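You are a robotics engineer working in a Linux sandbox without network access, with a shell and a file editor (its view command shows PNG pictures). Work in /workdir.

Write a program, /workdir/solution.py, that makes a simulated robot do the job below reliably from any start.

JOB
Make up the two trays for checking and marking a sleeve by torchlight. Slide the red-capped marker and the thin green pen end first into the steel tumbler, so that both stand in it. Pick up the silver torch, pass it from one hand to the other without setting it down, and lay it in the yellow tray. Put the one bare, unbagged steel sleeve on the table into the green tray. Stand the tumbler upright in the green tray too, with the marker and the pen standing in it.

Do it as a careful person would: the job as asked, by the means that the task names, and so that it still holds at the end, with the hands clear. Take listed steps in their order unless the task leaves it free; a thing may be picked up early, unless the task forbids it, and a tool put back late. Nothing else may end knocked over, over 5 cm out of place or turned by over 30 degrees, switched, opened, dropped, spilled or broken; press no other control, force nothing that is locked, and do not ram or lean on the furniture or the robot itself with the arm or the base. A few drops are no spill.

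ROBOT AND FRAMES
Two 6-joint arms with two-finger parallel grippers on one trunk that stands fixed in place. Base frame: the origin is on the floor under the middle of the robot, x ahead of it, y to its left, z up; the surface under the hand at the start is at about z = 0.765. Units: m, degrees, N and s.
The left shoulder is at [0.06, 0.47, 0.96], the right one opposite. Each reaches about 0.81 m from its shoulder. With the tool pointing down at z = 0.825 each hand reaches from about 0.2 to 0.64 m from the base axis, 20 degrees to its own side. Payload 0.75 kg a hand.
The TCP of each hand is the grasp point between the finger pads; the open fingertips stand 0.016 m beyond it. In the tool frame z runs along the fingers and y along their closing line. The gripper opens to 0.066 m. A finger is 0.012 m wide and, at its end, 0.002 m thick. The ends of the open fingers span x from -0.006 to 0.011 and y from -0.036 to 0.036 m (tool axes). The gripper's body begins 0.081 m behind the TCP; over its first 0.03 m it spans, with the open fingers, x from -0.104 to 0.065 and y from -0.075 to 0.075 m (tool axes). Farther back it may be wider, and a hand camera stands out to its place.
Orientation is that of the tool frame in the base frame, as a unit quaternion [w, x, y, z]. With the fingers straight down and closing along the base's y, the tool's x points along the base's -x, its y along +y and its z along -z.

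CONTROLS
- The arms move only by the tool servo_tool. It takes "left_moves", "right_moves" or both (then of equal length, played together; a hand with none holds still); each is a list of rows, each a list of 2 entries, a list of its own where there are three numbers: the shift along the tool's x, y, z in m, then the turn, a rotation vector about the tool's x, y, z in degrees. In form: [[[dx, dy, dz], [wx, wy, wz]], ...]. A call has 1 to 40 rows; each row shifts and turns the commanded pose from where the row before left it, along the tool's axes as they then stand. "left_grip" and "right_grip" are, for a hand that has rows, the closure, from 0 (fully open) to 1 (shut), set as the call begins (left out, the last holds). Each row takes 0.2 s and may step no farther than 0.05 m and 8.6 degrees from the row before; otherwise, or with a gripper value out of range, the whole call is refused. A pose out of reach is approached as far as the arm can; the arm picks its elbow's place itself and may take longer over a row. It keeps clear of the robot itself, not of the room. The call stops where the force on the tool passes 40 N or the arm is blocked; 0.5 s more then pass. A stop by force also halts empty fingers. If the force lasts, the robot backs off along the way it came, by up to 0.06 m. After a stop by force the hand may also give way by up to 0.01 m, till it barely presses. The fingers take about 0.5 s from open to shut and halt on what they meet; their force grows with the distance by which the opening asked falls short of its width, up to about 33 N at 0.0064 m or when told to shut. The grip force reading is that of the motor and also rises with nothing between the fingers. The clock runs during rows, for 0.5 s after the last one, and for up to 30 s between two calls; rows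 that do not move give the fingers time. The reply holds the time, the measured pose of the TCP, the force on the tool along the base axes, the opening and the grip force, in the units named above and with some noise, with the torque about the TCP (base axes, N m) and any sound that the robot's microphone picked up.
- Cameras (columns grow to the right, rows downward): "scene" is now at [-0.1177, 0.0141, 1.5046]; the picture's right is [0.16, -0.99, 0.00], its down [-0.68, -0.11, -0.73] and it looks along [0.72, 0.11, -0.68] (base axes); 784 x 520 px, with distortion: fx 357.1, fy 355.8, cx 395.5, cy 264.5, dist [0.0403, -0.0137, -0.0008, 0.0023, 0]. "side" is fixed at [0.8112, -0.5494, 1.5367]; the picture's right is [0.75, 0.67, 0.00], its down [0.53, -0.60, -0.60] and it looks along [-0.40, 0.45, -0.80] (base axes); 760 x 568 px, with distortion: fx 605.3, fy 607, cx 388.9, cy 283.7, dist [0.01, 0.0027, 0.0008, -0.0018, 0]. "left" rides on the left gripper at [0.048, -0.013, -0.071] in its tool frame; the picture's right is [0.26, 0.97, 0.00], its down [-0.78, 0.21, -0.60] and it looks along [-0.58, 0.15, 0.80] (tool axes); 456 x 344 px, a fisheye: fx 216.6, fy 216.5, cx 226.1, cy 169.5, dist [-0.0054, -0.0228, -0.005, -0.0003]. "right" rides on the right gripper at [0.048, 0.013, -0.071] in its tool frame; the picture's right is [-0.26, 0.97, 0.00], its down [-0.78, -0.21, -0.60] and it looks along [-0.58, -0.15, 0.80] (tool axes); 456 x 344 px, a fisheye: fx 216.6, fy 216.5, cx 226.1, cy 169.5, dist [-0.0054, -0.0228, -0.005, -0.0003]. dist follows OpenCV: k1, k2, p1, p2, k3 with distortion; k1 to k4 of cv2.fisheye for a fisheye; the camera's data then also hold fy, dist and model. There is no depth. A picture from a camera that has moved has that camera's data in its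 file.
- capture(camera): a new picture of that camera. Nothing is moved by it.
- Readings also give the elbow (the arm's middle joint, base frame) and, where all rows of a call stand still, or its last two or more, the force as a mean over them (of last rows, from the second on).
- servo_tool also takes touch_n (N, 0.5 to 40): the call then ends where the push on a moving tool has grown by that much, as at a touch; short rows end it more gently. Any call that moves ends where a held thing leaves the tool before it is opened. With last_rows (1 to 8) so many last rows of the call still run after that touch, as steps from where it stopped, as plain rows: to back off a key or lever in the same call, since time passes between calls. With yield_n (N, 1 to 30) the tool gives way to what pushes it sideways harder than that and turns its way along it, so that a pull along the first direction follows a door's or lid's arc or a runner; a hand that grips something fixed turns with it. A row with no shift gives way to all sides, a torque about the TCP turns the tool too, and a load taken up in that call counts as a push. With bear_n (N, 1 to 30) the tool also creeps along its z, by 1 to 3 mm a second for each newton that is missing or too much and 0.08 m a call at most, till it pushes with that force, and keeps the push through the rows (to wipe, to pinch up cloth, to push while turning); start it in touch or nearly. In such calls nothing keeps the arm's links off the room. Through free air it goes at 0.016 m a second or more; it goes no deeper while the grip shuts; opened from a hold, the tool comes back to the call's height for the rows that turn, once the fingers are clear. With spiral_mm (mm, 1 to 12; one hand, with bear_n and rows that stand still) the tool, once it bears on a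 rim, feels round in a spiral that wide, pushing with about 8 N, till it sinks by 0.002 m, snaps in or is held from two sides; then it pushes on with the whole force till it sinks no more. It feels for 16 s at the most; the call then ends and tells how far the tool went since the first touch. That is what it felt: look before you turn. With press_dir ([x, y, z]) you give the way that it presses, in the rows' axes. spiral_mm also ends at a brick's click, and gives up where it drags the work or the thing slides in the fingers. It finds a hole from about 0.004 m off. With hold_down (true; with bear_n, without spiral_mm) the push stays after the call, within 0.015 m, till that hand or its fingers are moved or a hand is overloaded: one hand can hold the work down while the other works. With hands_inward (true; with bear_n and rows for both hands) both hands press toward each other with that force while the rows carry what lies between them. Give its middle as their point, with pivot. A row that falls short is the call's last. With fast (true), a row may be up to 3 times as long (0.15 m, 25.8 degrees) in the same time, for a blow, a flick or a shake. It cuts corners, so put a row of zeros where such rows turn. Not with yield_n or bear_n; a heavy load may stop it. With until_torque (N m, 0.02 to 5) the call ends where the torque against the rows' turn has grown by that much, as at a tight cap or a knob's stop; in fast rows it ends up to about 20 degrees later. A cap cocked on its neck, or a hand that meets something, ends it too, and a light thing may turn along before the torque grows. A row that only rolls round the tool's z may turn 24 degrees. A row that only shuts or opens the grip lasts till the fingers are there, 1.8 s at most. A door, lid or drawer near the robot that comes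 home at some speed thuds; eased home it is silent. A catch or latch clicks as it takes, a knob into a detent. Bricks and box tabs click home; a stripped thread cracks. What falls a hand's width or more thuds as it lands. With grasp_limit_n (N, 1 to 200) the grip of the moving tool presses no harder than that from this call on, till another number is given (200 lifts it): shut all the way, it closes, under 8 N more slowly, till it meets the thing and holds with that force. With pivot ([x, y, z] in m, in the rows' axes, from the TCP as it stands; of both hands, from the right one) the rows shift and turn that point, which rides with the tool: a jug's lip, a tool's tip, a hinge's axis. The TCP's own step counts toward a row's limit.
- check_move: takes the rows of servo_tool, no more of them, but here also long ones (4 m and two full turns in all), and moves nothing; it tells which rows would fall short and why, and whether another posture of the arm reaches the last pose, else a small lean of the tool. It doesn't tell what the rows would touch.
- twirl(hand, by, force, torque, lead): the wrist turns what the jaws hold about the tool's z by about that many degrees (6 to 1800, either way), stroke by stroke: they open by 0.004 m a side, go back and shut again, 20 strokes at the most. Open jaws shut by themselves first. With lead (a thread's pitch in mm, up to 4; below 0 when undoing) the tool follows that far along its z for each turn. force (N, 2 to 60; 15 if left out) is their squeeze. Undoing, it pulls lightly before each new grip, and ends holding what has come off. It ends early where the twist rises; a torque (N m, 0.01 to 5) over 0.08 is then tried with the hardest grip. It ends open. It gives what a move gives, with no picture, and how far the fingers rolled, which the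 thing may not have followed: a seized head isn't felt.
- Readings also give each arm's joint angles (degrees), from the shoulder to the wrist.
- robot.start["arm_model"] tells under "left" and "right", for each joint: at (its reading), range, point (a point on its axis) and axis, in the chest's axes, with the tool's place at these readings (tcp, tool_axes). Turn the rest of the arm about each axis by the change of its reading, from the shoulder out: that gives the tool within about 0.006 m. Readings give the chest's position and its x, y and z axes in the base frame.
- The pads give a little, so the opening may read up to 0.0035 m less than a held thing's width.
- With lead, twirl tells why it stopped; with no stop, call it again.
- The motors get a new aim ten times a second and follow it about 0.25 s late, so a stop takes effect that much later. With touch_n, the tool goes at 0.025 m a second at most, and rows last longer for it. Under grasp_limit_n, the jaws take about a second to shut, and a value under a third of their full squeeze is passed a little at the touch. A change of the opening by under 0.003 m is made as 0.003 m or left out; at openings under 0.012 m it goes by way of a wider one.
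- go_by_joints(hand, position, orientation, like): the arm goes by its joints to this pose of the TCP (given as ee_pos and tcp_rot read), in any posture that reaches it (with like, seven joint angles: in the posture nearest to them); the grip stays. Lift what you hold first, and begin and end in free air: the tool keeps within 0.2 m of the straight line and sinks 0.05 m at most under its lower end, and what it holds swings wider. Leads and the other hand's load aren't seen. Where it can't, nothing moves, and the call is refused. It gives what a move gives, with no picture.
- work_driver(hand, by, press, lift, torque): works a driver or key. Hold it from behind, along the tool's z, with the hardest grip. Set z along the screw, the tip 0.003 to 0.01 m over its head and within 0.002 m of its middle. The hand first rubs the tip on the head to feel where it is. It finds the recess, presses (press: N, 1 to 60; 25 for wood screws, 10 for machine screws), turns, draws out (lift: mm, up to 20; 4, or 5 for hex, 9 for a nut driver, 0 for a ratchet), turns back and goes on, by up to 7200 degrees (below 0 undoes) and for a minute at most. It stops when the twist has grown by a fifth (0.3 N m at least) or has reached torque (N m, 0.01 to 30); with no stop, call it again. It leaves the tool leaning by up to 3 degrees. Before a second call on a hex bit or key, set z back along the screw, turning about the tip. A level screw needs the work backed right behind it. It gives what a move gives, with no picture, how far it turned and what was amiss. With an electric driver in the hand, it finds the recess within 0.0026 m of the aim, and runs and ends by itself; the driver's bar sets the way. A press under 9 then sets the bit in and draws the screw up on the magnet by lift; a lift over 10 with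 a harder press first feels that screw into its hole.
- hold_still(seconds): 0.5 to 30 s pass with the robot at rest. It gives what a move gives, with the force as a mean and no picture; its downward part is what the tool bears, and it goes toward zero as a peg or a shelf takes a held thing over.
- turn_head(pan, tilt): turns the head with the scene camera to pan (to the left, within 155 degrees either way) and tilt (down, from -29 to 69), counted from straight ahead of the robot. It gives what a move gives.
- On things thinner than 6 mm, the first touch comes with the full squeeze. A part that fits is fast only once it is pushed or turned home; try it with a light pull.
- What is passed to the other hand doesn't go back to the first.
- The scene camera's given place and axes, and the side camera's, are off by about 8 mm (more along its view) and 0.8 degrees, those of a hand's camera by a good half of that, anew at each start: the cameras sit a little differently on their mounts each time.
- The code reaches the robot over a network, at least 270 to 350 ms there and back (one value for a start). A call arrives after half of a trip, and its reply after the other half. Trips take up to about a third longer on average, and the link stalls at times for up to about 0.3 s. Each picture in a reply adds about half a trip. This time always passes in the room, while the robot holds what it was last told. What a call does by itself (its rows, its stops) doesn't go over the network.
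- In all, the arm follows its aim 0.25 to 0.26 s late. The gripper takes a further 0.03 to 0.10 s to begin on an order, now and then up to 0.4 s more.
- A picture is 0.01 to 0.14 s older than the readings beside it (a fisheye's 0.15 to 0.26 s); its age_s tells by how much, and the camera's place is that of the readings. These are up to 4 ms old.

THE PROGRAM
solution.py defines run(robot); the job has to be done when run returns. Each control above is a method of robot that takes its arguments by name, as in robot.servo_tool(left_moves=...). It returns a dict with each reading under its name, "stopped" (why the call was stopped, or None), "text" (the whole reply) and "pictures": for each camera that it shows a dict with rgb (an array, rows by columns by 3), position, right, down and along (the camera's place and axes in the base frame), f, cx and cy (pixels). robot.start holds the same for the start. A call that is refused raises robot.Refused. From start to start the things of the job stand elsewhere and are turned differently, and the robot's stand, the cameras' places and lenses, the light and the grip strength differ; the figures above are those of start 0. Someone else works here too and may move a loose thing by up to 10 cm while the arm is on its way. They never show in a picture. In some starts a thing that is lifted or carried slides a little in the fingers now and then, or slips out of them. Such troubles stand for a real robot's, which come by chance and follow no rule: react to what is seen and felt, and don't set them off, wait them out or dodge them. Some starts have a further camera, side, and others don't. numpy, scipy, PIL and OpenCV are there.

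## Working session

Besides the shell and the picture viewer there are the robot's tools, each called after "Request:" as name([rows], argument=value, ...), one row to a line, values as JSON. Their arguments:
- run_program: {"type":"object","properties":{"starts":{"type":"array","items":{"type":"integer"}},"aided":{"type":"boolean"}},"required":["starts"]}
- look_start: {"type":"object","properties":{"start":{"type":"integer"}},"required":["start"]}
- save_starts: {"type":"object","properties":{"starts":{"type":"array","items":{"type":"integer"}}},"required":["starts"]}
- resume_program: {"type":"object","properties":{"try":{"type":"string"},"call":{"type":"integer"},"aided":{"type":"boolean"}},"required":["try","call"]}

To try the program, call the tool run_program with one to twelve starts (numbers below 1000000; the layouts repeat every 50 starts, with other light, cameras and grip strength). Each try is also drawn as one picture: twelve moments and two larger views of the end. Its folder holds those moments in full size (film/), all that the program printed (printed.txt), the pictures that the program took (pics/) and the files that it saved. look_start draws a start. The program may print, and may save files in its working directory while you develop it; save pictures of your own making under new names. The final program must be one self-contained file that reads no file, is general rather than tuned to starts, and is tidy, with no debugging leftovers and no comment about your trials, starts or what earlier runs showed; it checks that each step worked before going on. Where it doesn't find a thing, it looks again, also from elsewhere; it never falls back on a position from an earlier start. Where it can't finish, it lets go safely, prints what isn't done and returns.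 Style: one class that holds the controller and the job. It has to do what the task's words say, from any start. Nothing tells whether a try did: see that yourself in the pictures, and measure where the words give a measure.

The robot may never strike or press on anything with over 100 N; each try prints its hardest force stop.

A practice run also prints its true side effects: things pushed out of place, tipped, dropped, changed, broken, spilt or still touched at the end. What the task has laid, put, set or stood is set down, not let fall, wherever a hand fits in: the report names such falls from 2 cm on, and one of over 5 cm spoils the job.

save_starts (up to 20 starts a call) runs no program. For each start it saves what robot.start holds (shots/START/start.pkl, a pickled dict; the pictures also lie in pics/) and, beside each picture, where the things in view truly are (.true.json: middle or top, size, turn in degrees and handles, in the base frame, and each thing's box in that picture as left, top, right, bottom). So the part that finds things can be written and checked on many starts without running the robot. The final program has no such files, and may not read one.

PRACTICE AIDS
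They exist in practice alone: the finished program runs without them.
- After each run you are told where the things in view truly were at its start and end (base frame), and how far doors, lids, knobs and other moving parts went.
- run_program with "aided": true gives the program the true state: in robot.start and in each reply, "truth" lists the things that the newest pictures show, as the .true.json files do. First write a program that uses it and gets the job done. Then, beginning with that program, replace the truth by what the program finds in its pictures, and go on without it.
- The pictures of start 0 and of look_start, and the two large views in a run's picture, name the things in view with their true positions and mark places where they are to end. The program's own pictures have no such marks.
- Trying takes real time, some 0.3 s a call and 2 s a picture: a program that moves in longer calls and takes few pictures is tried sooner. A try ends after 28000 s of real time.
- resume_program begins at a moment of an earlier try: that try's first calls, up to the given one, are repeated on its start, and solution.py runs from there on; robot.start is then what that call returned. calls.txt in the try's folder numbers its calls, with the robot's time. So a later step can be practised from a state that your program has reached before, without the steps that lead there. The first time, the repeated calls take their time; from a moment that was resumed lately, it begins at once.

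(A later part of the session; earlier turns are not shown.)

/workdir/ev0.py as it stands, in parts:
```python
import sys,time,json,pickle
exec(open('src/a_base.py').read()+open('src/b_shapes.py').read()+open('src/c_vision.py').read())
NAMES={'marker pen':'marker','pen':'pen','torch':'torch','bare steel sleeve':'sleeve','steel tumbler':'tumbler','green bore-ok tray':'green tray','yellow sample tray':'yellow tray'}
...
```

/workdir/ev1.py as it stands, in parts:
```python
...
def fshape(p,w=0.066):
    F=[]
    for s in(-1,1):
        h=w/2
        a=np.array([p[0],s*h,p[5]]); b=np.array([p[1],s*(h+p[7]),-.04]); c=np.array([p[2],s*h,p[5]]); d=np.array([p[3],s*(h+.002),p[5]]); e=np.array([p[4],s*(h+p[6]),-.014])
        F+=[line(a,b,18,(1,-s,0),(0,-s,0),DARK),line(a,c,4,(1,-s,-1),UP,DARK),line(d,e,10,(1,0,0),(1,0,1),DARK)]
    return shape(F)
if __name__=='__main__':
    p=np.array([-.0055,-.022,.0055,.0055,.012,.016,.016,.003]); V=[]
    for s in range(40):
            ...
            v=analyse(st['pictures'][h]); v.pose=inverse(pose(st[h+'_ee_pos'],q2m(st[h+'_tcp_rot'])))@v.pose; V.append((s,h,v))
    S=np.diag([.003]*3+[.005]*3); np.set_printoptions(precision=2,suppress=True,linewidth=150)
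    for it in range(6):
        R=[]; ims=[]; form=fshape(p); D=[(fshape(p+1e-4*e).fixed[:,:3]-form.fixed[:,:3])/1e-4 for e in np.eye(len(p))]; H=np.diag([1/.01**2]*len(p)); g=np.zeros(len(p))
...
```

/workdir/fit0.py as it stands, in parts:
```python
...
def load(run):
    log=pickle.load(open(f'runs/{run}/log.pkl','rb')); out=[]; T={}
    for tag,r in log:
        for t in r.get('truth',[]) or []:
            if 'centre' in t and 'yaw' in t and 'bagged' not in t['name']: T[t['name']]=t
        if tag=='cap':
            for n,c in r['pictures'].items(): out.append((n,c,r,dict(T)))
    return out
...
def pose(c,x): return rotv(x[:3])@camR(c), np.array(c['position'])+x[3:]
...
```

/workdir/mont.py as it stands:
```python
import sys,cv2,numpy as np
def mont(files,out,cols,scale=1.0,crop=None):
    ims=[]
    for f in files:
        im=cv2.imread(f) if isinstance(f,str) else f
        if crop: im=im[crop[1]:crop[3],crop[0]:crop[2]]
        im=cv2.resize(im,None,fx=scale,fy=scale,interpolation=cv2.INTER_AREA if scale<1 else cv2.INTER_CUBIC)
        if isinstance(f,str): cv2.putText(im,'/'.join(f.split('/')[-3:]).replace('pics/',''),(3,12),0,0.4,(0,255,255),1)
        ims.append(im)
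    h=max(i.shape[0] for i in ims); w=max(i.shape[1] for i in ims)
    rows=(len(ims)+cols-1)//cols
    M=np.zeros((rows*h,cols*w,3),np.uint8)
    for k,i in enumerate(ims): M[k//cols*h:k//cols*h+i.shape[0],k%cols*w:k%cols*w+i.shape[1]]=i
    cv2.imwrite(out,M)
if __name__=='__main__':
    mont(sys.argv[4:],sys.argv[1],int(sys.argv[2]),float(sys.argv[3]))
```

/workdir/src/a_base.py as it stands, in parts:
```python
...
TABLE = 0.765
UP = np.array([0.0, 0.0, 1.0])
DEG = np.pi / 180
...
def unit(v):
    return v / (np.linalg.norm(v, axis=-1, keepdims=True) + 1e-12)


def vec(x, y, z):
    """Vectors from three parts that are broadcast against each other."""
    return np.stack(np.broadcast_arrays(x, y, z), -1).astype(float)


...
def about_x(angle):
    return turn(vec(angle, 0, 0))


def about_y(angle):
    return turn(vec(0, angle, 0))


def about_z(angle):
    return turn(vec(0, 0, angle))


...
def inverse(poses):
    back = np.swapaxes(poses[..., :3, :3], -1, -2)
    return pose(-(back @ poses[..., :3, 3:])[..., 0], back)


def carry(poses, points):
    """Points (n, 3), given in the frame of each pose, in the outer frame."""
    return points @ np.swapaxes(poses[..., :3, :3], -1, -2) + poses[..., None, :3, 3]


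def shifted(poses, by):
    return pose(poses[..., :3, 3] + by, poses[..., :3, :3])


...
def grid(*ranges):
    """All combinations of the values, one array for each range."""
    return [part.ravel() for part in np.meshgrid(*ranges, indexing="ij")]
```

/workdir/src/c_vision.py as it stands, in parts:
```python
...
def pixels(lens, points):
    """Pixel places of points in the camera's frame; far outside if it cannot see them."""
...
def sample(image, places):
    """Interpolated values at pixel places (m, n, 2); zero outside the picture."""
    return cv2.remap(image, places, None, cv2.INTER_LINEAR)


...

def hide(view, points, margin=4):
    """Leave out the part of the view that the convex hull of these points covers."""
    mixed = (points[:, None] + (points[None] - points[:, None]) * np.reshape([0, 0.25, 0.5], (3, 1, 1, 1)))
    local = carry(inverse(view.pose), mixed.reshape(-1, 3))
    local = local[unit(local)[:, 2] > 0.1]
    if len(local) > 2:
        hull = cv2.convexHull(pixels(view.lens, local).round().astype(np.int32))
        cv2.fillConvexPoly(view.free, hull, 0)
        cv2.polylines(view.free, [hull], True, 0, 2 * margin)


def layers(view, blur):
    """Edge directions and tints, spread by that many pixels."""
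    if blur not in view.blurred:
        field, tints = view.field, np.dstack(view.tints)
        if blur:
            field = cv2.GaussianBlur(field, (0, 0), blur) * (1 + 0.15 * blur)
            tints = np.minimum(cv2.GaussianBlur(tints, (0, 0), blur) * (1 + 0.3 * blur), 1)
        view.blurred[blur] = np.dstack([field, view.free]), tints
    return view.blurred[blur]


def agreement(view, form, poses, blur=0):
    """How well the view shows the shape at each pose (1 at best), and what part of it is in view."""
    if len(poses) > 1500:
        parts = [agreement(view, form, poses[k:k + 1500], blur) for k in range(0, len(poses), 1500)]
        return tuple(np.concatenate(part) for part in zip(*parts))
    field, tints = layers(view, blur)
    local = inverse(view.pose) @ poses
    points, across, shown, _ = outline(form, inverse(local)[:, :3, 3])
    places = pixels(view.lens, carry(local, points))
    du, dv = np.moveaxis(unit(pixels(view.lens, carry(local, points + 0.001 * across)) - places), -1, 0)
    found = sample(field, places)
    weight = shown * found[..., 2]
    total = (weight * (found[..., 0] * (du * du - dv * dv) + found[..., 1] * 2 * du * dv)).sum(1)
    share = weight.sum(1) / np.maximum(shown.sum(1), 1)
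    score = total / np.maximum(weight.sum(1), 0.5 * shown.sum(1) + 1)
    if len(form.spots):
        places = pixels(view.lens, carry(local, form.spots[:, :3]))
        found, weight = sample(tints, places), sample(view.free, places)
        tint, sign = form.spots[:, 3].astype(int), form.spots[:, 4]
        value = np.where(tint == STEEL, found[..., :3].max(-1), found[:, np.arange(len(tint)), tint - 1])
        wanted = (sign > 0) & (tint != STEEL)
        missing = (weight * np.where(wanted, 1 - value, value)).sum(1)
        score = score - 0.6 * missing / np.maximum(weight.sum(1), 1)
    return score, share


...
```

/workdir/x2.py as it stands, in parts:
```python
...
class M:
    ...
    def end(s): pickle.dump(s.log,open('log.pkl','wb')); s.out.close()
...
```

View /workdir/v/a.png

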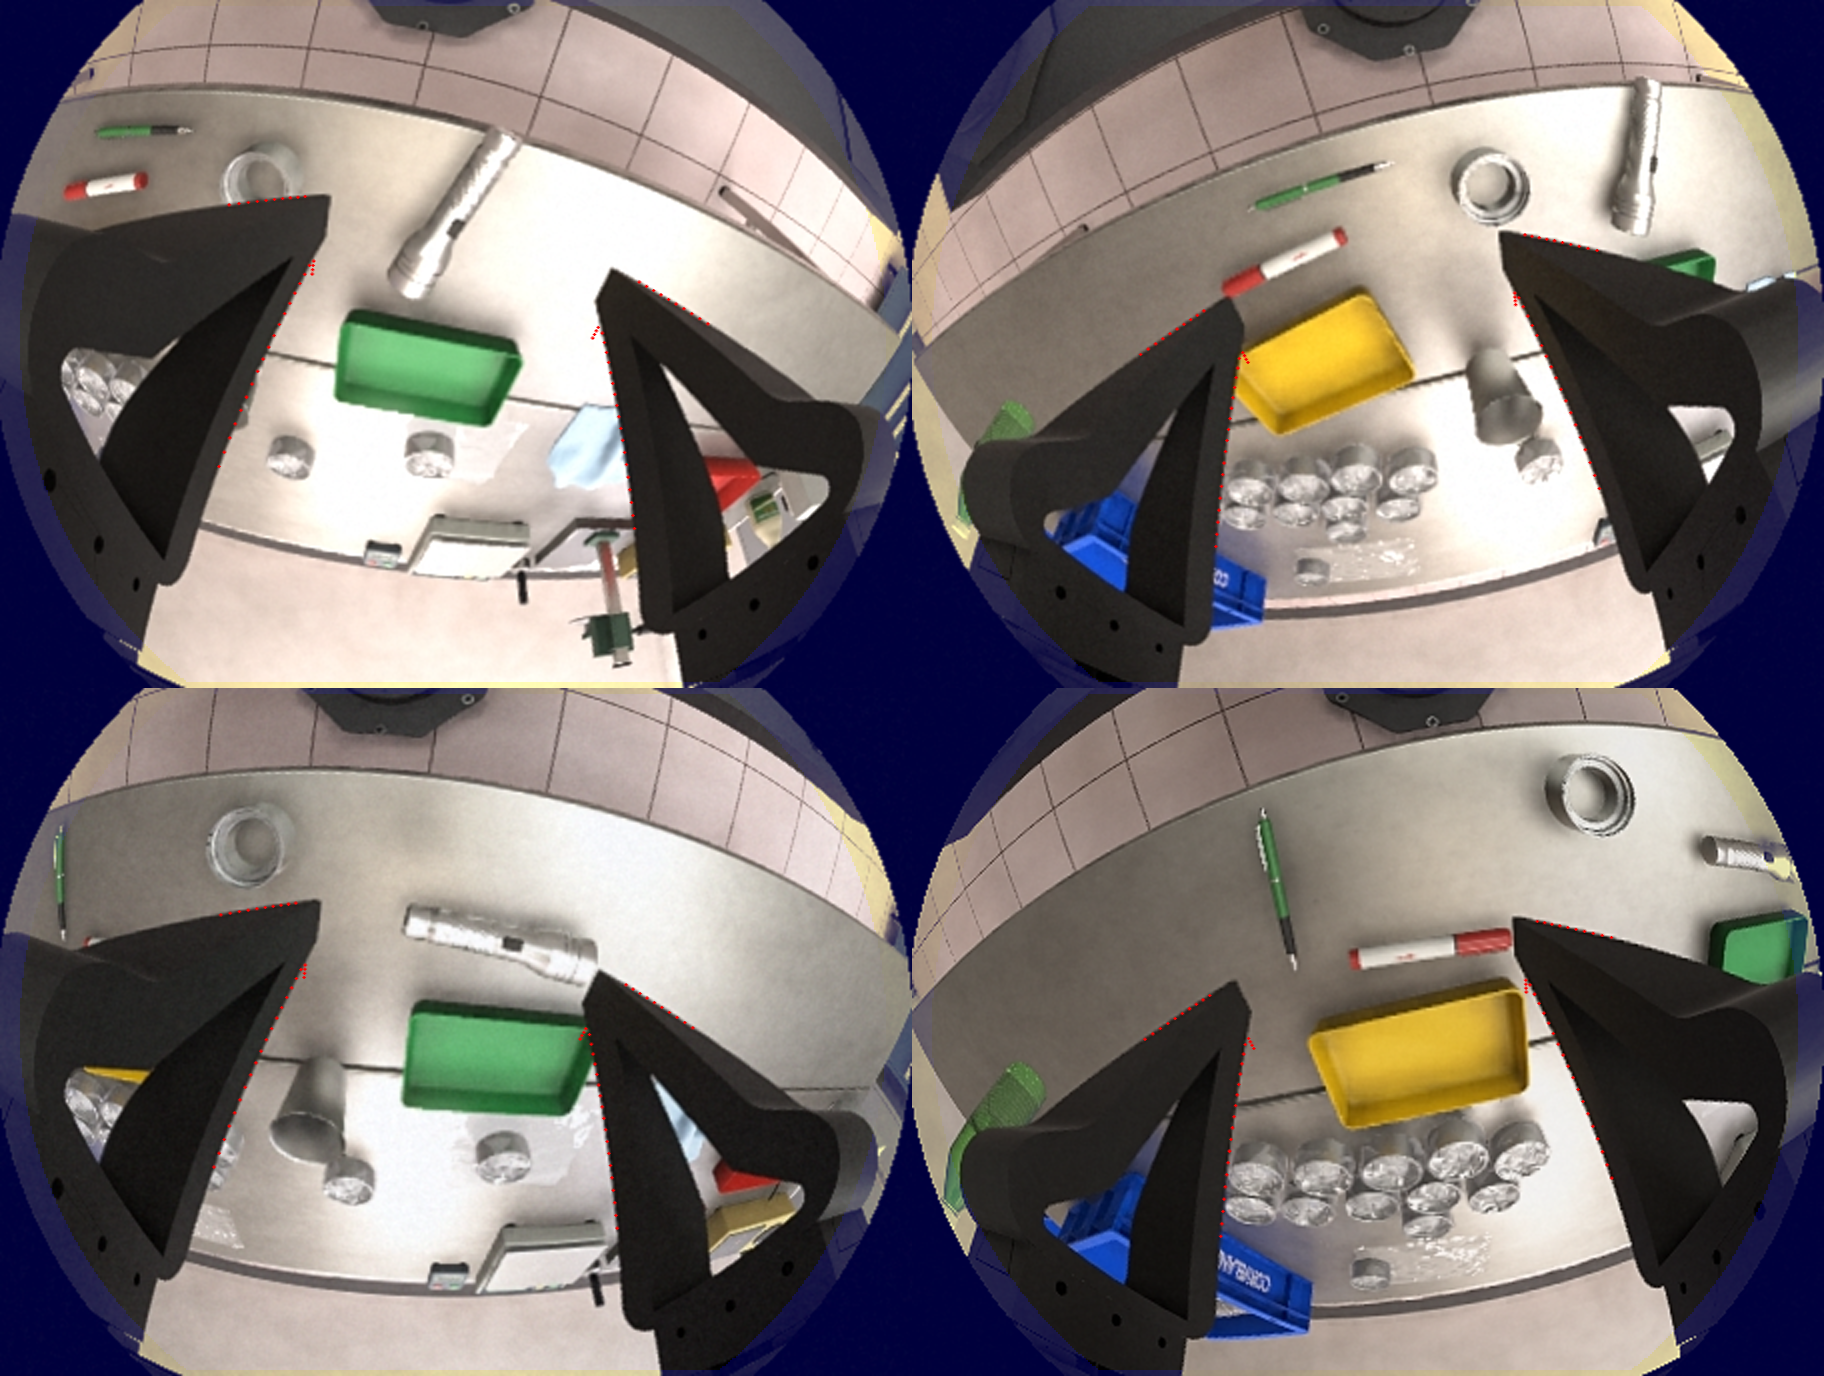

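```bash
cd /workdir; sed -i 's/c=np.array(\[p\[2\],s\*h,p\[5\]\])/c=np.array([p[3],s*h,p[5]])/; s/d=np.array(\[p\[3\],s\*(h+.002),p\[5\]\])/d=np.array([p[3],s*(h+p[2]),p[5]])/; s/p=np.array(\[-.0055,-.022,.0055,.0055,.012,.016,.016,.003\])/p=np.array([-.001,-.0207,.001,.008,.0142,.0155,.014,.0052])/; s/range(6)/range(3)/; s/S=np.diag(\[.003\]\*3+\[.005\]\*3)/S=np.diag([.004]*3+[.006]*3)/' ev1.py; time python3 ev1.py
```

```text
[ -1.28 -20.83   2.65   8.08  14.11  14.51  14.06   5.29]
   [-0.53 -0.44  0.31  0.03  0.1   0.16  0.96  1.75] [4.42 2.73 3.74 0.16 0.09 0.17 0.01 0.59] 0.9263407588005066
   [ 0.76 -0.1  -0.55  0.07  0.14 -0.    0.96  1.82] [4.22 2.69 4.76 0.18 0.09 0.19 0.02 0.76] 0.9108401834964752
[ -1.28 -20.8    2.54   8.12  14.13  14.49  13.97   5.28]
   [-0.64 -0.46  0.51  0.06 -0.02  0.09  0.96  1.73] [4.45 2.72 3.76 0.16 0.1  0.19 0.01 0.61] 0.9450173377990723
   [ 0.65 -0.08 -0.34  0.05  0.02  0.07  0.96  1.82] [4.26 2.69 4.78 0.19 0.1  0.2  0.02 0.75] 0.9062535166740417
[ -1.28 -20.82   2.57   8.11  14.12  14.49  13.99   5.29]
   [-0.64 -0.46  0.53  0.06 -0.02  0.09  0.96  1.73] [4.45 2.72 3.76 0.16 0.1  0.19 0.01 0.6 ] 0.9456189870834351
   [ 0.65 -0.08 -0.32  0.05  0.02  0.06  0.96  1.81] [4.25 2.69 4.78 0.19 0.1  0.2  0.02 0.75] 0.8972806930541992
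real	0m36.113s
user	0m32.123s
sys	0m4.175s
```

View /workdir/v/a.png

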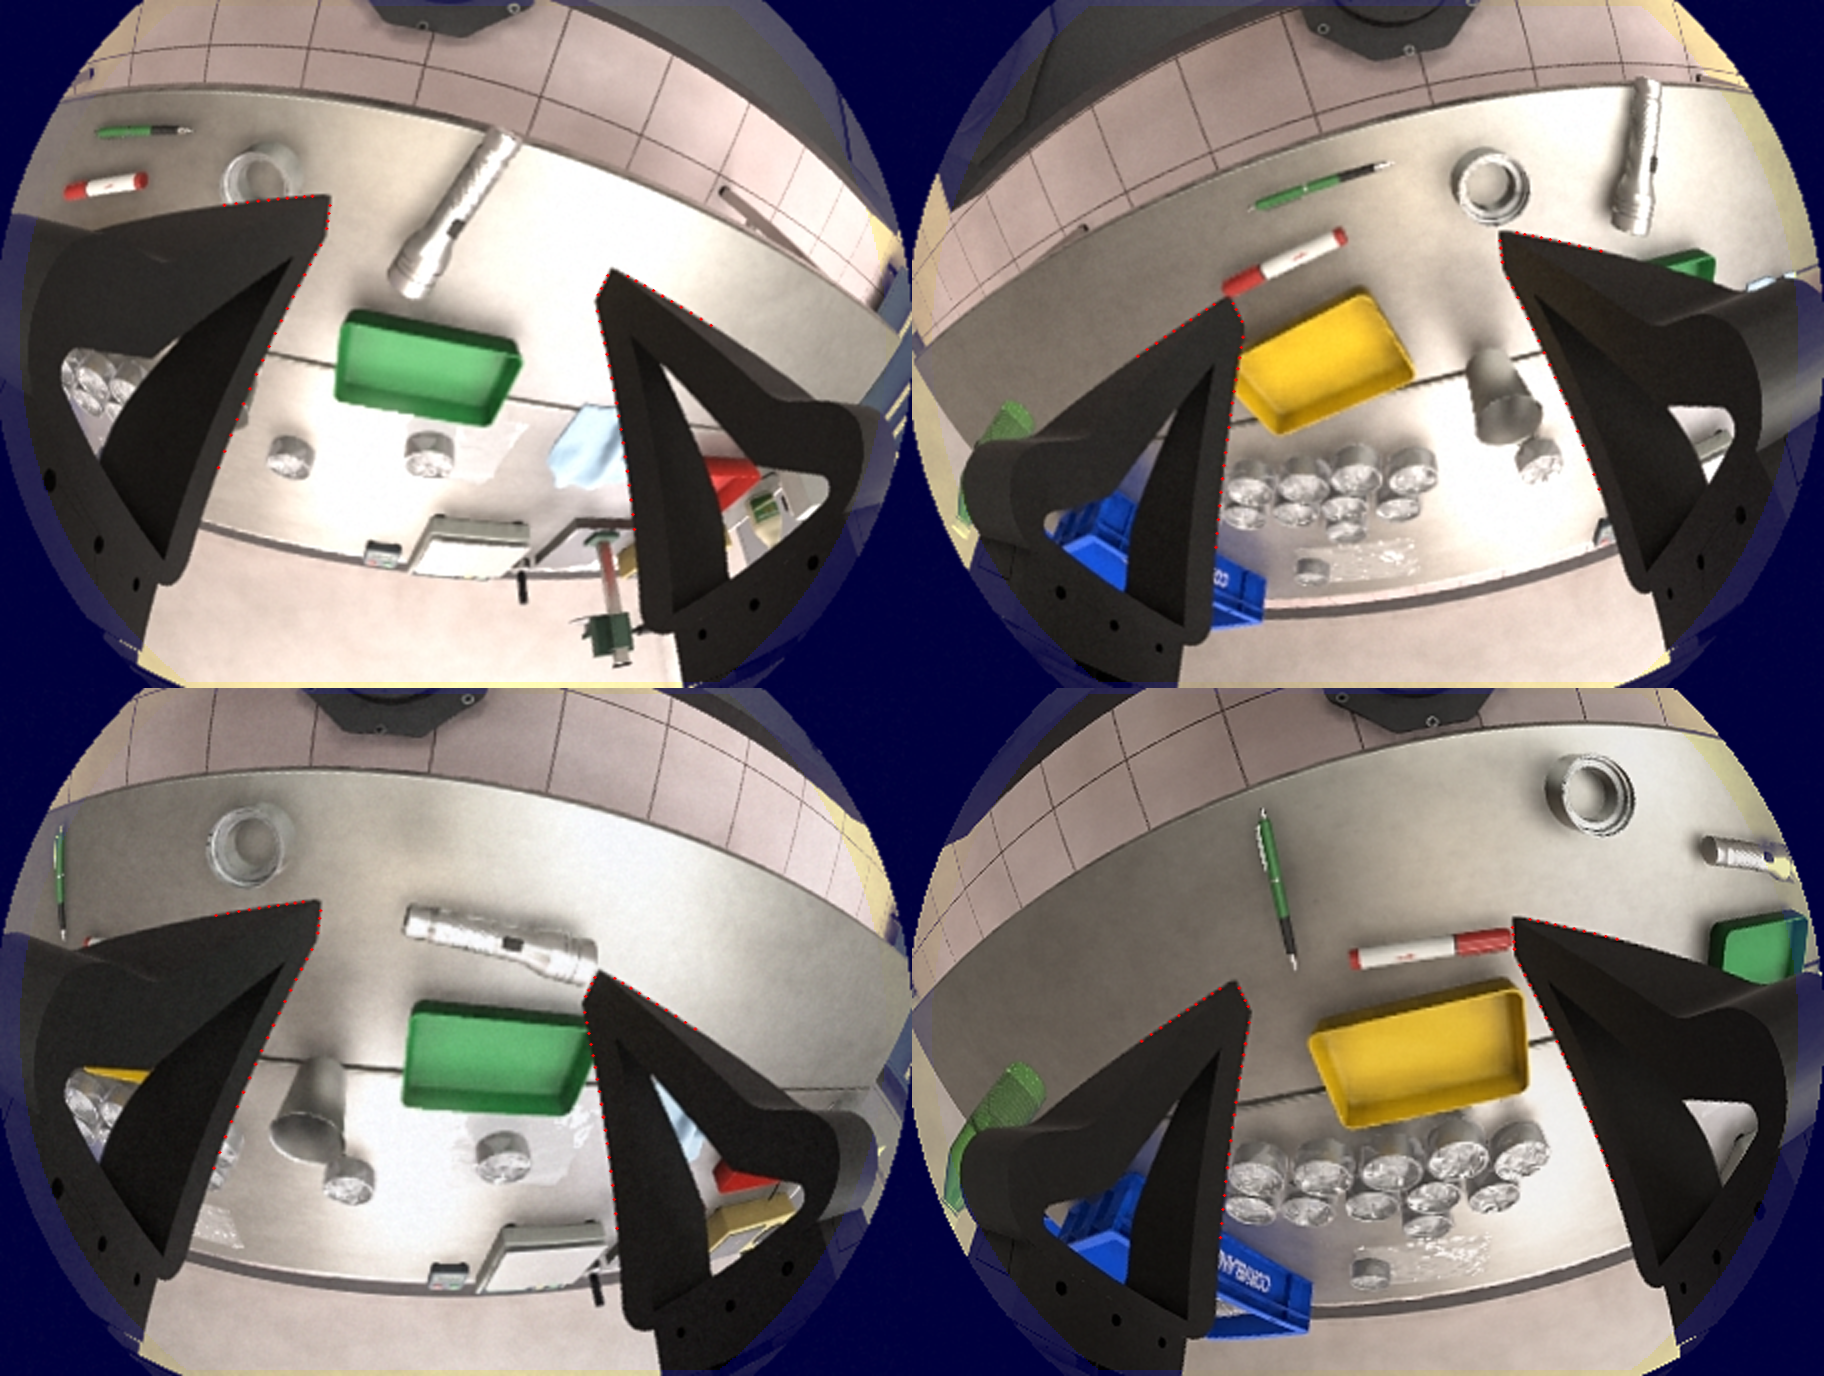

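```bash
cd /workdir; cat > src/b_shapes.py <<'E'
# ------------------------------------------------------------------ shapes
# Round things have their axis along their own z. Lying ones have their origin
# in the middle, standing ones under their foot. Tints name colour channels.

STEEL, GREEN, YELLOW, RED, DARK = range(5)
TRAYS, PENS = ("green tray", "yellow tray"), ("marker", "pen")
TRAY_RIM, TRAY_FOOT, TRAY_HEIGHT, TRAY_FLOOR = (0.095, 0.060), (0.091, 0.056), 0.035, 0.002
TUMBLER_HEIGHT, TUMBLER_FLOOR = 0.097, 0.004
SOLID = -1.0


def edges(points, along, face_a, face_b, outward, crease, tint):
    """Edge marks between two faces. A crease shows when either face does, any
    other edge only where it is the outline. The tint lies on the inner side."""
    parts = np.broadcast_arrays(points, along, face_a, face_b, outward)
    return np.hstack([*parts, np.tile([crease, tint], (len(points), 1))])


def circle(count):
    angle = (np.arange(count) + 0.5) * 2 * np.pi / count
    return vec(np.cos(angle), np.sin(angle), 0)


def ring(z, radius, count, kind, facing=1, tint=STEEL, slope=0.0):
    """A circle: an 'end' or 'rim' of the body, a 'band' on it, or a 'bore' in it."""
    radial = circle(count)
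    points, along, wall, face = radius * radial + z * UP, np.cross(UP, radial), radial - slope * UP, facing * UP
    if kind == "band":
        return edges(points, along, wall, wall, face, 1, tint)
    if kind == "bore":
        return edges(points, along, -wall, -wall, radial, 1, tint)
    return edges(points, along, wall, face, radial + face, kind == "rim", tint)


def line(start, end, count, face, outward, tint):
    points = np.linspace(start, end, count + 2)[1:-1]
    return edges(points, unit(np.subtract(end, start)), face, face, outward, 1, tint)


def flank(start, end, count, tint=STEEL):
    """Outline marks on both sides of a round body, between two (z, radius)."""
    slope = (end[1] - start[1]) / (end[0] - start[0])
    return [(z, radius, slope, side, tint)
            for z, radius in np.linspace(start, end, count + 2)[1:-1] for side in (-1, 1)]


def spots(start, end, count, tint, sign=1):
    """Points that show a tint (sign 1) or do not (sign -1)."""
    return [(*point, tint, sign) for point in np.linspace(start, end, count)]


def shape(fixed, flanks=(), tinted=(), walls=((0, 0, 0), (0, 0, 0)), lie=None, period=360, sure=0.6):
    """walls: rows of z, inner and outer radius. lie: height of the origin and pitch of the axis,
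    for a thing that lies. period: the turn after which it looks the same. sure: the agreement
    from which on it counts as seen."""
    walls = np.array(walls, float)
    heights = np.linspace(walls[0, 0], walls[-1, 0], 2 + int(np.ptp(walls[:, 0]) / 0.012))
    around = circle(8 if walls[0, 1] == SOLID else 16)
    skin = np.vstack([np.interp(z, walls[:, 0], walls[:, 2]) * around + z * UP for z in heights])
    rest = np.eye(4) if lie is None else pose(lie[0] * UP, about_y(np.pi / 2 - lie[1]))
    return Record(fixed=np.vstack(fixed), flanks=np.reshape(flanks, (-1, 5)), spots=np.reshape(tinted, (-1, 5)),
                  walls=walls, skin=skin, rest=rest, period=period, sure=sure)


def tray_shape(tint):
    fixed, tinted = [], []
    for axis, sign in itertools.product((0, 1), (-1, 1)):
        out, run = sign * np.eye(3)[axis], np.eye(3)[1 - axis]
        wall = out - UP * (TRAY_RIM[axis] - TRAY_FOOT[axis]) / TRAY_HEIGHT
        for half, z, face in ((TRAY_RIM, TRAY_HEIGHT, UP), (TRAY_FOOT, 0.0, -UP)):
            steps = np.linspace(-1, 1, (12, 20)[axis])[:, None] * (half[1 - axis] - 0.014)
            fixed.append(edges(half[axis] * out + steps * run + z * UP, run, wall, face, out + face, 0, tint))
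        for gap, present in ((-0.012, 1), (0.012, -1)):
            middle, reach = (TRAY_RIM[axis] + gap) * out + TRAY_HEIGHT * UP, (TRAY_RIM[1 - axis] - 0.015) * run
            tinted += spots(middle - reach, middle + reach, 5 + 2 * axis, tint, present)
    walls = [(z, half[1] - 0.003, half[1]) for z, half in ((0, TRAY_FOOT), (TRAY_HEIGHT, TRAY_RIM))]
    form = shape(fixed, tinted=tinted, walls=walls, period=180, sure=0.5)
    form.skin = form.fixed[:, :3]
    return form


def switch_edges():
    corners = vec(-0.0162, [-0.005, 0.005, 0.005, -0.005], [-0.003, -0.003, 0.014, 0.014])
    return [line(a, b, 3, (-1, 0, 0), (a + b) / 2 - corners.mean(0), DARK)
            for a, b in zip(corners, np.roll(corners, 1, 0))]


def finger_edges(side):
    """The outline of an open finger as its hand's camera sees it, in the tool's frame."""
    corners = np.array([(-0.0208, 0.0383, -0.040), (-0.0013, 0.033, 0.0145), (0.0081, 0.033, 0.0145),
                        (0.0081, 0.0356, 0.0145), (0.0141, 0.047, -0.014)]) * (1, side, 1)
    return [line(corners[0], corners[1], 18, (1, -side, 0), (0, -side, 0), DARK),
            line(corners[1], corners[2], 4, (1, -side, -1), UP, DARK),
            line(corners[3], corners[4], 10, (1, 0, 0), (1, 0, 1), DARK)]


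OPEN_FINGERS = shape(finger_edges(-1) + finger_edges(1))
SHAPES = {
    "green tray": tray_shape(GREEN),
    "yellow tray": tray_shape(YELLOW),
    "marker": shape(
        [ring(-0.0675, 0.007, 12, "end", -1, RED), ring(-0.0595, 0.008, 12, "band", 1, RED),
         ring(0.0205, 0.009, 12, "band", -1, RED), ring(0.0672, 0.006, 12, "end", 1, RED)],
        flank((-0.058, 0.0085), (0.019, 0.0085), 9) + flank((0.02, 0.009), (0.066, 0.009), 7, RED),
        spots((0, 0, 0.027), (0, 0, 0.061), 8, RED) + spots((0, 0, -0.0645), (0, 0, -0.0625), 3, RED)
        + spots((0, 0, -0.045), (0, 0, 0.008), 4, RED, -1),
        walls=[(-0.0675, SOLID, 0.0085), (0.0675, SOLID, 0.009)], lie=(0.009, 0.0), sure=0.42),
    "tumbler": shape(
        [ring(TUMBLER_HEIGHT, 0.037, 44, "rim"), ring(0.002, 0.026, 20, "end", -1, slope=0.11)],
        flank((0.004, 0.027), (0.080, 0.033), 9), spots((0, 0, 0.03), (0, 0, 0.09), 3, STEEL),
        walls=[(0, 0.025, 0.027), (0.080, 0.0315, 0.033), (TUMBLER_HEIGHT, 0.034, 0.037)], period=0, sure=0.42),
    "torch": shape(
        [ring(-0.083, 0.013, 14, "end", -1), ring(-0.063, 0.0145, 10, "band"), ring(0.054, 0.0215, 10, "band"),
         ring(0.063, 0.022, 14, "band"), ring(0.082, 0.022, 18, "rim")] + switch_edges(),
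        flank((-0.083, 0.0148), (0.024, 0.0142), 14) + flank((0.024, 0.0142), (0.044, 0.0215), 3)
        + flank((0.044, 0.0215), (0.082, 0.022), 5),
        spots((-0.0162, 0, 0.002), (-0.0162, 0, 0.009), 3, DARK) + spots((0, 0, -0.07), (0, 0, 0.07), 7, STEEL),
        walls=[(-0.0835, SOLID, 0.0148), (0.024, SOLID, 0.0142), (0.044, SOLID, 0.0215), (0.0835, SOLID, 0.022)],
        lie=(0.0187, 3 * DEG), sure=0.35),
    "sleeve": shape(
        [ring(0.035, 0.033, 36, "rim"), ring(0.0, 0.033, 28, "end", -1), ring(0.020, 0.021, 24, "bore", slope=0.6)],
        flank((0.0, 0.033), (0.035, 0.033), 3), spots((-0.026, 0, 0.03), (0.026, 0, 0.03), 2, STEEL),
        walls=[(0, 0.021, 0.033), (0.020, 0.021, 0.033), (0.035, 0.028, 0.033)], period=0, sure=0.35),
    "pen": shape(
        [ring(-0.061, 0.0035, 8, "end", -1, GREEN), ring(0.020, 0.005, 10, "band", 1, GREEN),
         ring(0.053, 0.0045, 10, "band", 1, DARK), ring(-0.0125, 0.005, 8, "band", 1, GREEN),
         ring(-0.0105, 0.005, 8, "band", -1, GREEN)],
        flank((-0.06, 0.005), (0.02, 0.005), 11, GREEN) + flank((0.02, 0.005), (0.053, 0.005), 5, DARK),
        spots((0, 0, -0.057), (0, 0, 0.016), 10, GREEN) + spots((0, 0, 0.026), (0, 0, 0.048), 4, DARK)
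        + spots((0, 0.014, -0.05), (0, 0.014, 0.05), 3, GREEN, -1)
        + spots((0, -0.014, -0.05), (0, -0.014, 0.05), 3, GREEN, -1),
        walls=[(-0.071, SOLID, 0.003), (-0.06, SOLID, 0.0055), (0.053, SOLID, 0.005), (0.071, SOLID, 0.001)],
        lie=(0.005, 0.0), sure=0.35),
}


def outline(form, eye):
    """A shape's edge marks as seen from eye (m, 3), all in the shape's frame:
    points, unit steps outward across the edge, visibility and tints."""
    fixed, eye = form.fixed, eye[:, None]
    points = np.broadcast_to(fixed[:, :3], (len(eye), len(fixed), 3))
    rays = unit(points - eye)
    face_a, face_b = ((rays * fixed[:, k:k + 3]).sum(-1) < 0 for k in (6, 9))
    shown = np.where(fixed[:, 15] > 0, face_a | face_b, face_a ^ face_b)
    across = np.cross(rays, fixed[:, 3:6])
    shown &= (across ** 2).sum(-1) > 0.1
    across *= np.sign((across * fixed[:, 12:15]).sum(-1, keepdims=True))

    z, radius, slope, side, tint = form.flanks.T
    cosine = (radius + slope * (eye[..., 2] - z)) / (np.hypot(eye[..., 0], eye[..., 1]) + 1e-9)
    angle = np.arctan2(eye[..., 1], eye[..., 0]) + side * np.arccos(np.clip(cosine, -1, 1))
    cos, sin = np.cos(angle), np.sin(angle)
    return (np.concatenate([points, vec(radius * cos, radius * sin, z)], 1),
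            unit(np.concatenate([across, vec(cos, sin, -slope)], 1)),
            np.concatenate([shown, abs(cosine) < 0.8], 1), np.r_[fixed[:, 16], tint].astype(int))


def resting(name, x, y, yaw, level=TABLE):
    """Poses of a thing that rests on a surface at that level."""
    return pose(vec(x, y, level), about_z(yaw)) @ SHAPES[name].rest


def distance(name, at, points):
    """How far the points are from the walls of a thing at that pose; below zero inside them."""
    x, y, z = np.moveaxis((points - at[:3, 3]) @ at[:3, :3], -1, 0)
    radial = np.maximum(abs(x) - TRAY_RIM[0] + TRAY_RIM[1], abs(y)) if name in TRAYS else np.hypot(x, y)
    heights, inner, outer = SHAPES[name].walls.T
    aside = np.maximum(radial - np.interp(z, heights, outer), np.interp(z, heights, inner) - radial)
    beyond = np.maximum(heights[0] - z, z - heights[-1])
    return np.hypot(np.maximum(aside, 0), np.maximum(beyond, 0)) + np.minimum(np.maximum(aside, beyond), 0)


E
python3 - <<'E'
s=open('src/c_vision.py').read()
a=s.index('def hide'); b=s.index('def layers')
s=s[:a]+'''def hide(view, points, margin=4):
    """Leave out the part of the view that the convex hull of these points covers."""
    local = carry(inverse(view.pose), points)
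    local = local[unit(local)[:, 2] > 0.1]
    if len(local) > 2:
        hull = cv2.convexHull(pixels(view.lens, local).round().astype(np.int32))
        cv2.fillConvexPoly(view.free, hull, 0)
        cv2.polylines(view.free, [hull], True, 0, 2 * margin)


'''+s[b:]
s=s.replace('''        view.blurred[blur] = np.dstack([field, view.free]), tints''','''        view.blurred[blur] = field, tints''')
s=s.replace("weight = shown * found[..., 2]","weight = shown * sample(view.free, places)")
open('src/c_vision.py','w').write(s)
E
cat > ev2.py <<'E'
# camera error statistics: joint fit of all things at their true places
exec(open('ev0.py').read().split("if __name__")[0])
from mont import mont
import pickle
for s in (0,1,6):
    L=pickle.load(open(f'runs/004_start{s}/log.pkl','rb')); print(s,len(L),[k for k,_ in L][:5],list(L[2][1]['pictures']),L[2][1]['truth'].keys() if isinstance(L[2][1]['truth'],dict) else L[2][1]['truth'][:2])
E
python3 ev2.py; cat fit0.py | head -20; python3 -c "
import pickle;st=pickle.load(open('/workdir/shots/3/start.pkl','rb'));print({k:v for k,v in st['pictures']['left'].items() if k!='rgb'})"
```

```text
0 70 ['start', 'go', 'go', 'cap', 'go'] [] [{'name': 'marker pen', 'centre': [0.386, -0.253, 0.774], 'size': [0.135, 0.02, 0.018], 'yaw': 135.0, 'tilt': 0, 'foot_top_z': [0.765, 0.783]}, {'name': 'tumbler', 'top': [0.651, -0.092, 0.769], 'size': [0.038, 0.038], 'yaw': -68.0}]
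1 70 ['start', 'go', 'go', 'cap', 'go'] [] [{'name': 'marker pen', 'centre': [0.42, -0.16, 0.774], 'size': [0.135, 0.02, 0.018], 'yaw': 90.0, 'tilt': 0, 'foot_top_z': [0.765, 0.783]}, {'name': 'tumbler', 'top': [0.525, 0.048, 0.769], 'size': [0.038, 0.038], 'yaw': 100.0}]
6 70 ['start', 'go', 'go', 'cap', 'go'] [] [{'name': 'marker pen', 'centre': [0.422, -0.227, 0.774], 'size': [0.135, 0.02, 0.018], 'yaw': -107.0, 'tilt': 0, 'foot_top_z': [0.765, 0.783]}, {'name': 'tumbler', 'top': [0.458, 0.015, 0.769], 'size': [0.038, 0.038], 'yaw': -36.0}]
from geo import *
from scipy import ndimage as ndi
from scipy.optimize import least_squares
def load(run):
    log=pickle.load(open(f'runs/{run}/log.pkl','rb')); out=[]; T={}
    for tag,r in log:
        for t in r.get('truth',[]) or []:
            if 'centre' in t and 'yaw' in t and 'bagged' not in t['name']: T[t['name']]=t
        if tag=='cap':
            for n,c in r['pictures'].items(): out.append((n,c,r,dict(T)))
    return out
def rrect(a,b,r,n=160):
    s=[]
    for sx,sy,a0 in[(1,1,0),(-1,1,1),(-1,-1,2),(1,-1,3)]:
        for t in np.linspace(0,np.pi/2,6): s.append([sx*(a-r)+r*np.cos(t+a0*np.pi/2),sy*(b-r)+r*np.sin(t+a0*np.pi/2)])
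    return np.array(s)
def resample(P,n):
    P=np.vstack([P,P[:1]]); d=np.r_[0,np.cumsum(np.linalg.norm(np.diff(P,axis=0),axis=1))]
    u=(np.arange(n)+.5)*d[-1]/n; f=lambda u:np.stack([np.interp(u,d,P[:,k]) for k in range(3)],1)
    return f(u),unit(f(u+1e-4)-f(u-1e-4))
{'position': array([0.2301, 0.0722, 1.1228]), 'right': array([-0.2544,  0.9671,  0.0121]), 'down': array([0.7786, 0.1974, 0.5956]), 'along': array([ 0.5736,  0.1609, -0.8032]), 'f': 216.6, 'cx': 226.1, 'cy': 169.5, 'fy': 216.5, 'dist': array([-0.0054, -0.0228, -0.005 , -0.0003]), 'model': 'fisheye', 'age_s': 0.242}
```

```bash
cd /workdir; cat > src/d_arms.py <<'E'


# -------------------------------------------------------------------- arms
# Joints count as on the right arm. Costs are pure numbers: 0 is easy, 1 a little awkward.

IMPOSSIBLE = 30.0
SHOULDER = {"left": np.array([0.06, 0.47, 0.96]), "right": np.array([0.06, -0.47, 0.96])}
UPPER_ARM, ELBOW_OFFSET, FOREARM, TOOL = 0.3059, np.arctan2(0.06, 0.3), 0.3, 0.1997
LOWEST, HIGHEST = DEG * np.array([[-120, -95, 39, -170, 10, -170], [120, 69, 152, 170, 123, 170]])
LEEWAY = DEG * np.array([10, 8, 25, 25, 25, 25])
DOWN = np.diag([-1.0, 1.0, -1.0])
# Weight and friction leave each joint this far beyond its command, after it rose or fell.
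LAG_RISING, LAG_FALLING = DEG * np.array([[-0.13, 0.35, -0.05, -0.15, -0.15, -0.2], [0.13, 2.3, 0.7, 0.18, 0.3, 0.2]])

WIDEST, PAD_X, TIP_Z = 0.066, 0.003, 0.016
# Sections of a finger: z, x from and to, y from and to beyond half the opening.
FINGER = np.array([(-0.081, -0.027, 0.031, 0.006, 0.030), (-0.052, -0.026, 0.031, 0.006, 0.030),
                   (-0.040, -0.021, 0.020, 0.005, 0.027), (-0.014, -0.0115, 0.0145, 0.003, 0.015),
                   (TIP_Z, -0.002, 0.009, 0.0, 0.003)])
FINGER_CORNERS = np.array([(np.interp(z, *FINGER[:, [0, x]].T), np.interp(z, *FINGER[:, [0, y]].T), z)
                           for z in TIP_Z - np.array([0, 6, 13, 21, 30, 39, 48, 56, 68, 82, 97]) / 1000
                           for x in (1, 2) for y in (3, 4)])
HAND_BODY = np.vstack([vec(*grid((-0.022, 0.022), np.linspace(-0.075, 0.075, 7), (-0.081, -0.113))),
                       vec(*grid((0.045, 0.067), (-0.024, 0, 0.024), (-0.067,))),
                       vec(*grid((-0.104, -0.08, -0.055), (-0.023, 0.023), (-0.087, -0.135))),
                       *(0.04 * circle(6) + z * UP for z in (-0.15, -0.2, -0.24))])


def other(hand):
    return HANDS[1 - HANDS.index(hand)]


def forward(hand, angles):
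    """The tool's poses at these joint angles."""
    swing, lift, bend, roll, pitch, spin = np.moveaxis(angles, -1, 0)
    upper_arm, forearm = about_z(swing) @ about_y(lift + ELBOW_OFFSET), about_z(swing) @ about_y(lift + bend)
    axes = forearm @ about_z(roll) @ about_y(pitch) @ about_z(spin)
    return pose(SHOULDER[hand] + UPPER_ARM * upper_arm[..., 2] + FOREARM * forearm[..., 2] + TOOL * axes[..., 2], axes)


def joints(hand, poses):
    """Joint angles for poses of the tool, with the elbow up; out of reach, those of a stretched arm."""
    x, y, z = np.moveaxis(poses[..., :3, 3] - TOOL * poses[..., :3, 2] - SHOULDER[hand], -1, 0)
    span = np.clip(np.sqrt(x * x + y * y + z * z), 0.05, UPPER_ARM + FOREARM - 1e-4)
    swing, slope = np.arctan2(y, x), np.arctan2(np.hypot(x, y), z)
    lift = slope - np.arccos((UPPER_ARM ** 2 + span ** 2 - FOREARM ** 2) / (2 * UPPER_ARM * span)) - ELBOW_OFFSET
    fall = slope + np.arccos((FOREARM ** 2 + span ** 2 - UPPER_ARM ** 2) / (2 * FOREARM * span))
    wrist = about_y(-fall) @ about_z(-swing) @ poses[..., :3, :3]
    return np.stack([swing, lift, fall - lift, np.arctan2(wrist[..., 1, 2], wrist[..., 0, 2]),
                     np.arccos(np.clip(wrist[..., 2, 2], -1, 1)), np.arctan2(wrist[..., 2, 1], -wrist[..., 2, 0])], -1)


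def joint_cost(angles):
    """The cost of being near the ends of the joints' ranges."""
    margin = np.minimum(angles - LOWEST, HIGHEST - angles) / LEEWAY
    return (2 * np.clip(1 - margin, 0, 3) ** 2 + IMPOSSIBLE * (margin < 0)).sum(-1)


def pinch_cost(room, margin):
    """The cost of passing with less room than the margin."""
    return 4 * np.clip(1 - room / margin, 0, 2) ** 2 + IMPOSSIBLE * (room < 0)


def finger_points(side, gap):
    return (FINGER_CORNERS + np.multiply.outer(gap, (0, 0.5, 0))[..., None, :]) * (1, side, 1)


def hand_points(gap):
    """Points on the hand, in the tool's frame, for each opening."""
    body = np.broadcast_to(HAND_BODY, np.shape(gap) + HAND_BODY.shape)
    return np.concatenate([finger_points(-1, gap), finger_points(1, gap), body], -2)


def backed(poses, by):
    """Poses of the tool drawn back along its fingers."""
    return shifted(poses, -by * poses[..., :3, 2])


def between(values, places, marks=None):
    """Rows interpolated at these places; the given rows stand at marks, or evenly from 0 to 1."""
    marks = np.linspace(0, 1, len(values)) if marks is None else marks
    return np.stack([np.interp(places, marks, column) for column in values.T], -1)


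def cheapest(costs, dear_costs, batch=150, most=3000):
    """The index and total of the best option. dear_costs(indices) is asked only where it may matter."""
    order, best, total = np.argsort(costs)[:most], None, IMPOSSIBLE
    for first in range(0, len(order), batch):
        some = order[first:first + batch]
        some = some[costs[some] < total]
        if not len(some):
            break
        totals = costs[some] + dear_costs(some)
        if totals.min() < total:
            best, total = some[totals.argmin()], totals.min()
    return best, total


# ------------------------------------------------------------------ grasps
# A grasp is a pose of the tool in the thing's frame, with the opening before it and a cost.

def grasp_set(point, axes, depth, gap, cost):
    """Grasps that have the point on the pads' middle line, that deep behind the fingertips."""
    poses = pose(point, axes) @ pose(vec(-PAD_X, 0, depth - TIP_Z), np.eye(3))
    return Record(poses=poses, gap=gap + 0 * cost, cost=cost)


def along_axis(name, place, facing, tilt, roll):
    """Tool axes and points for grasps across a lying thing, at a place on its axis."""
    axes = about_z(roll) @ about_y(-np.pi / 2) @ about_z(np.pi * (facing < 0)) @ about_y(tilt) @ DOWN
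    return vec(0, 0, place), axes


def pen_grasps(name):
    """Near one end, with the fingertips at the table and the other end on the camera's side."""
    end, tilt, roll, spare = grid((-1, 1), DEG * np.array([0, 10, 18, 26]), DEG * np.array([-10, 0, 10]),
                                  (0.012, 0.018, 0.026))
    radius, length = SHAPES[name].rest[2, 3], SHAPES[name].walls[-1, 0]
    depth = (min(radius + 0.001, 0.008) - 0.0055 * np.sin(tilt)) / np.cos(tilt)
    cost = 0.4 * abs(tilt - 18 * DEG) / (10 * DEG) + 5 * abs(roll)
    return grasp_set(*along_axis(name, end * (length - 0.024), end, tilt, roll), depth, 2 * radius + spare, cost)


def torch_grasps(places, rolls):
    place, facing, tilt, roll = grid(places, (-1, 1), DEG * np.array([-38, -27, -14, 0, 14, 27, 38]), rolls)
    depth = (0.015 - 0.0055 * abs(np.sin(tilt))) / np.cos(tilt)
    return grasp_set(*along_axis("torch", place, facing, tilt, roll), depth, 0.052, 3 * tilt ** 2)


def wall_grasps(radius, height, depth, taper, gap):
    """One finger inside and one outside the wall, whose top is at that radius and height."""
    around, facing, tilt = grid(np.arange(24) * 15 * DEG, (-1, 1), DEG * np.array([-42, -33, -22, -10, 0, 10, 22, 33, 42]))
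    frame = pose(0 * UP, about_z(around)) @ pose((0, radius, height), about_x(-taper))
    grasps = grasp_set(0 * UP, about_z(np.pi * (facing < 0)) @ about_y(tilt) @ DOWN, depth, gap, 4 * tilt ** 2)
    grasps.poses = frame @ grasps.poses
    return grasps


GRASPS = {"marker": pen_grasps("marker"), "pen": pen_grasps("pen"), "torch": torch_grasps([0.011], [0.0]),
          "sleeve": wall_grasps(0.027, 0.035, 0.024, 0.0, 0.034),
          "tumbler": wall_grasps(0.0345, TUMBLER_HEIGHT, 0.022, 6 * DEG, 0.026)}
TAKE_OVER = torch_grasps([-0.026], DEG * np.array([-130, -112, 112, 130]))


def in_tumbler(name, foot, towards, lean, end):
    """Poses of a pen in the tumbler's frame: its lower end at foot, leaning towards that
    bearing, with its own z up (end 1) or down (end -1)."""
    axes = about_z(towards) @ about_y(lean)
    flip = np.where(np.reshape(end, (-1, 1, 1)) > 0, about_z(np.pi), about_y(np.pi))
    return pose(foot + TUMBLER_FLOOR * UP + SHAPES[name].walls[-1, 0] * axes[..., 2], axes @ flip)


def leaning(name):
    """All the ways in which a pen may stand in the tumbler, resting against its rim."""
    radius = SHAPES[name].rest[2, 3]
    feet = (0.024 - radius) * np.vstack([0 * UP, 0.5 * circle(6), circle(12)])
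    foot, top, end = grid(np.arange(len(feet)), np.arange(28), (-1, 1))
    x, y, _ = ((0.035 - radius) * circle(28)[top] - feet[foot]).T
    return in_tumbler(name, feet[foot], np.arctan2(y, x), np.arctan2(np.hypot(x, y), TUMBLER_HEIGHT - TUMBLER_FLOOR), end)
E
python3 - <<'E'
import os
os.chdir('/workdir')
exec(''.join(open(f'src/{n}.py').read() for n in('a_base','b_shapes','c_vision','d_arms')))
np.set_printoptions(precision=3,suppress=True,linewidth=150)
for n in GRASPS:
    g=GRASPS[n]; P=resting(n,0,0,0,0)@g.poses; k=g.cost.argmin(); print(n,len(P),g.gap[k]); print(P[k][:3]); print(' low',carry(P,hand_points(g.gap))[...,2].min(1)[[k]], carry(P,hand_points(g.gap))[...,2].min())
q=np.array([.3,.4,1.2,.5,.7,-1]); print(joints('left',forward('left',q)))
print(leaning('pen').shape)
E
```

```text
marker 72 0.03
[[ 0.951 -0.     0.309 -0.049]
 [-0.    -1.    -0.     0.   ]
 [ 0.309  0.    -0.951  0.017]]
 low [0.001] -0.003219666465770935
pen 72 0.022
[[ 0.951 -0.     0.309 -0.053]
 [-0.    -1.    -0.     0.   ]
 [ 0.309  0.    -0.951  0.015]]
 low [-0.001] -0.004555458249078794
torch 14 0.052
[[ 0.999 -0.     0.052  0.008]
 [-0.    -1.     0.     0.   ]
 [ 0.052 -0.    -0.999  0.02 ]]
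 low [0.004] 0.00376140837351226
sleeve 432 0.034
[[ 1.    -0.     0.    -0.003]
 [-0.    -1.     0.     0.027]
 [ 0.     0.    -1.     0.027]]
 low [0.011] 0.010322724861705424
tumbler 432 0.026
[[ 1.    -0.     0.    -0.003]
 [-0.    -0.995 -0.105  0.034]
 [ 0.     0.105 -0.995  0.091]]
 low [0.073] 0.0727442798908546
[ 0.3  0.4  1.2  0.5  0.7 -1. ]
(1064, 4, 4)
```

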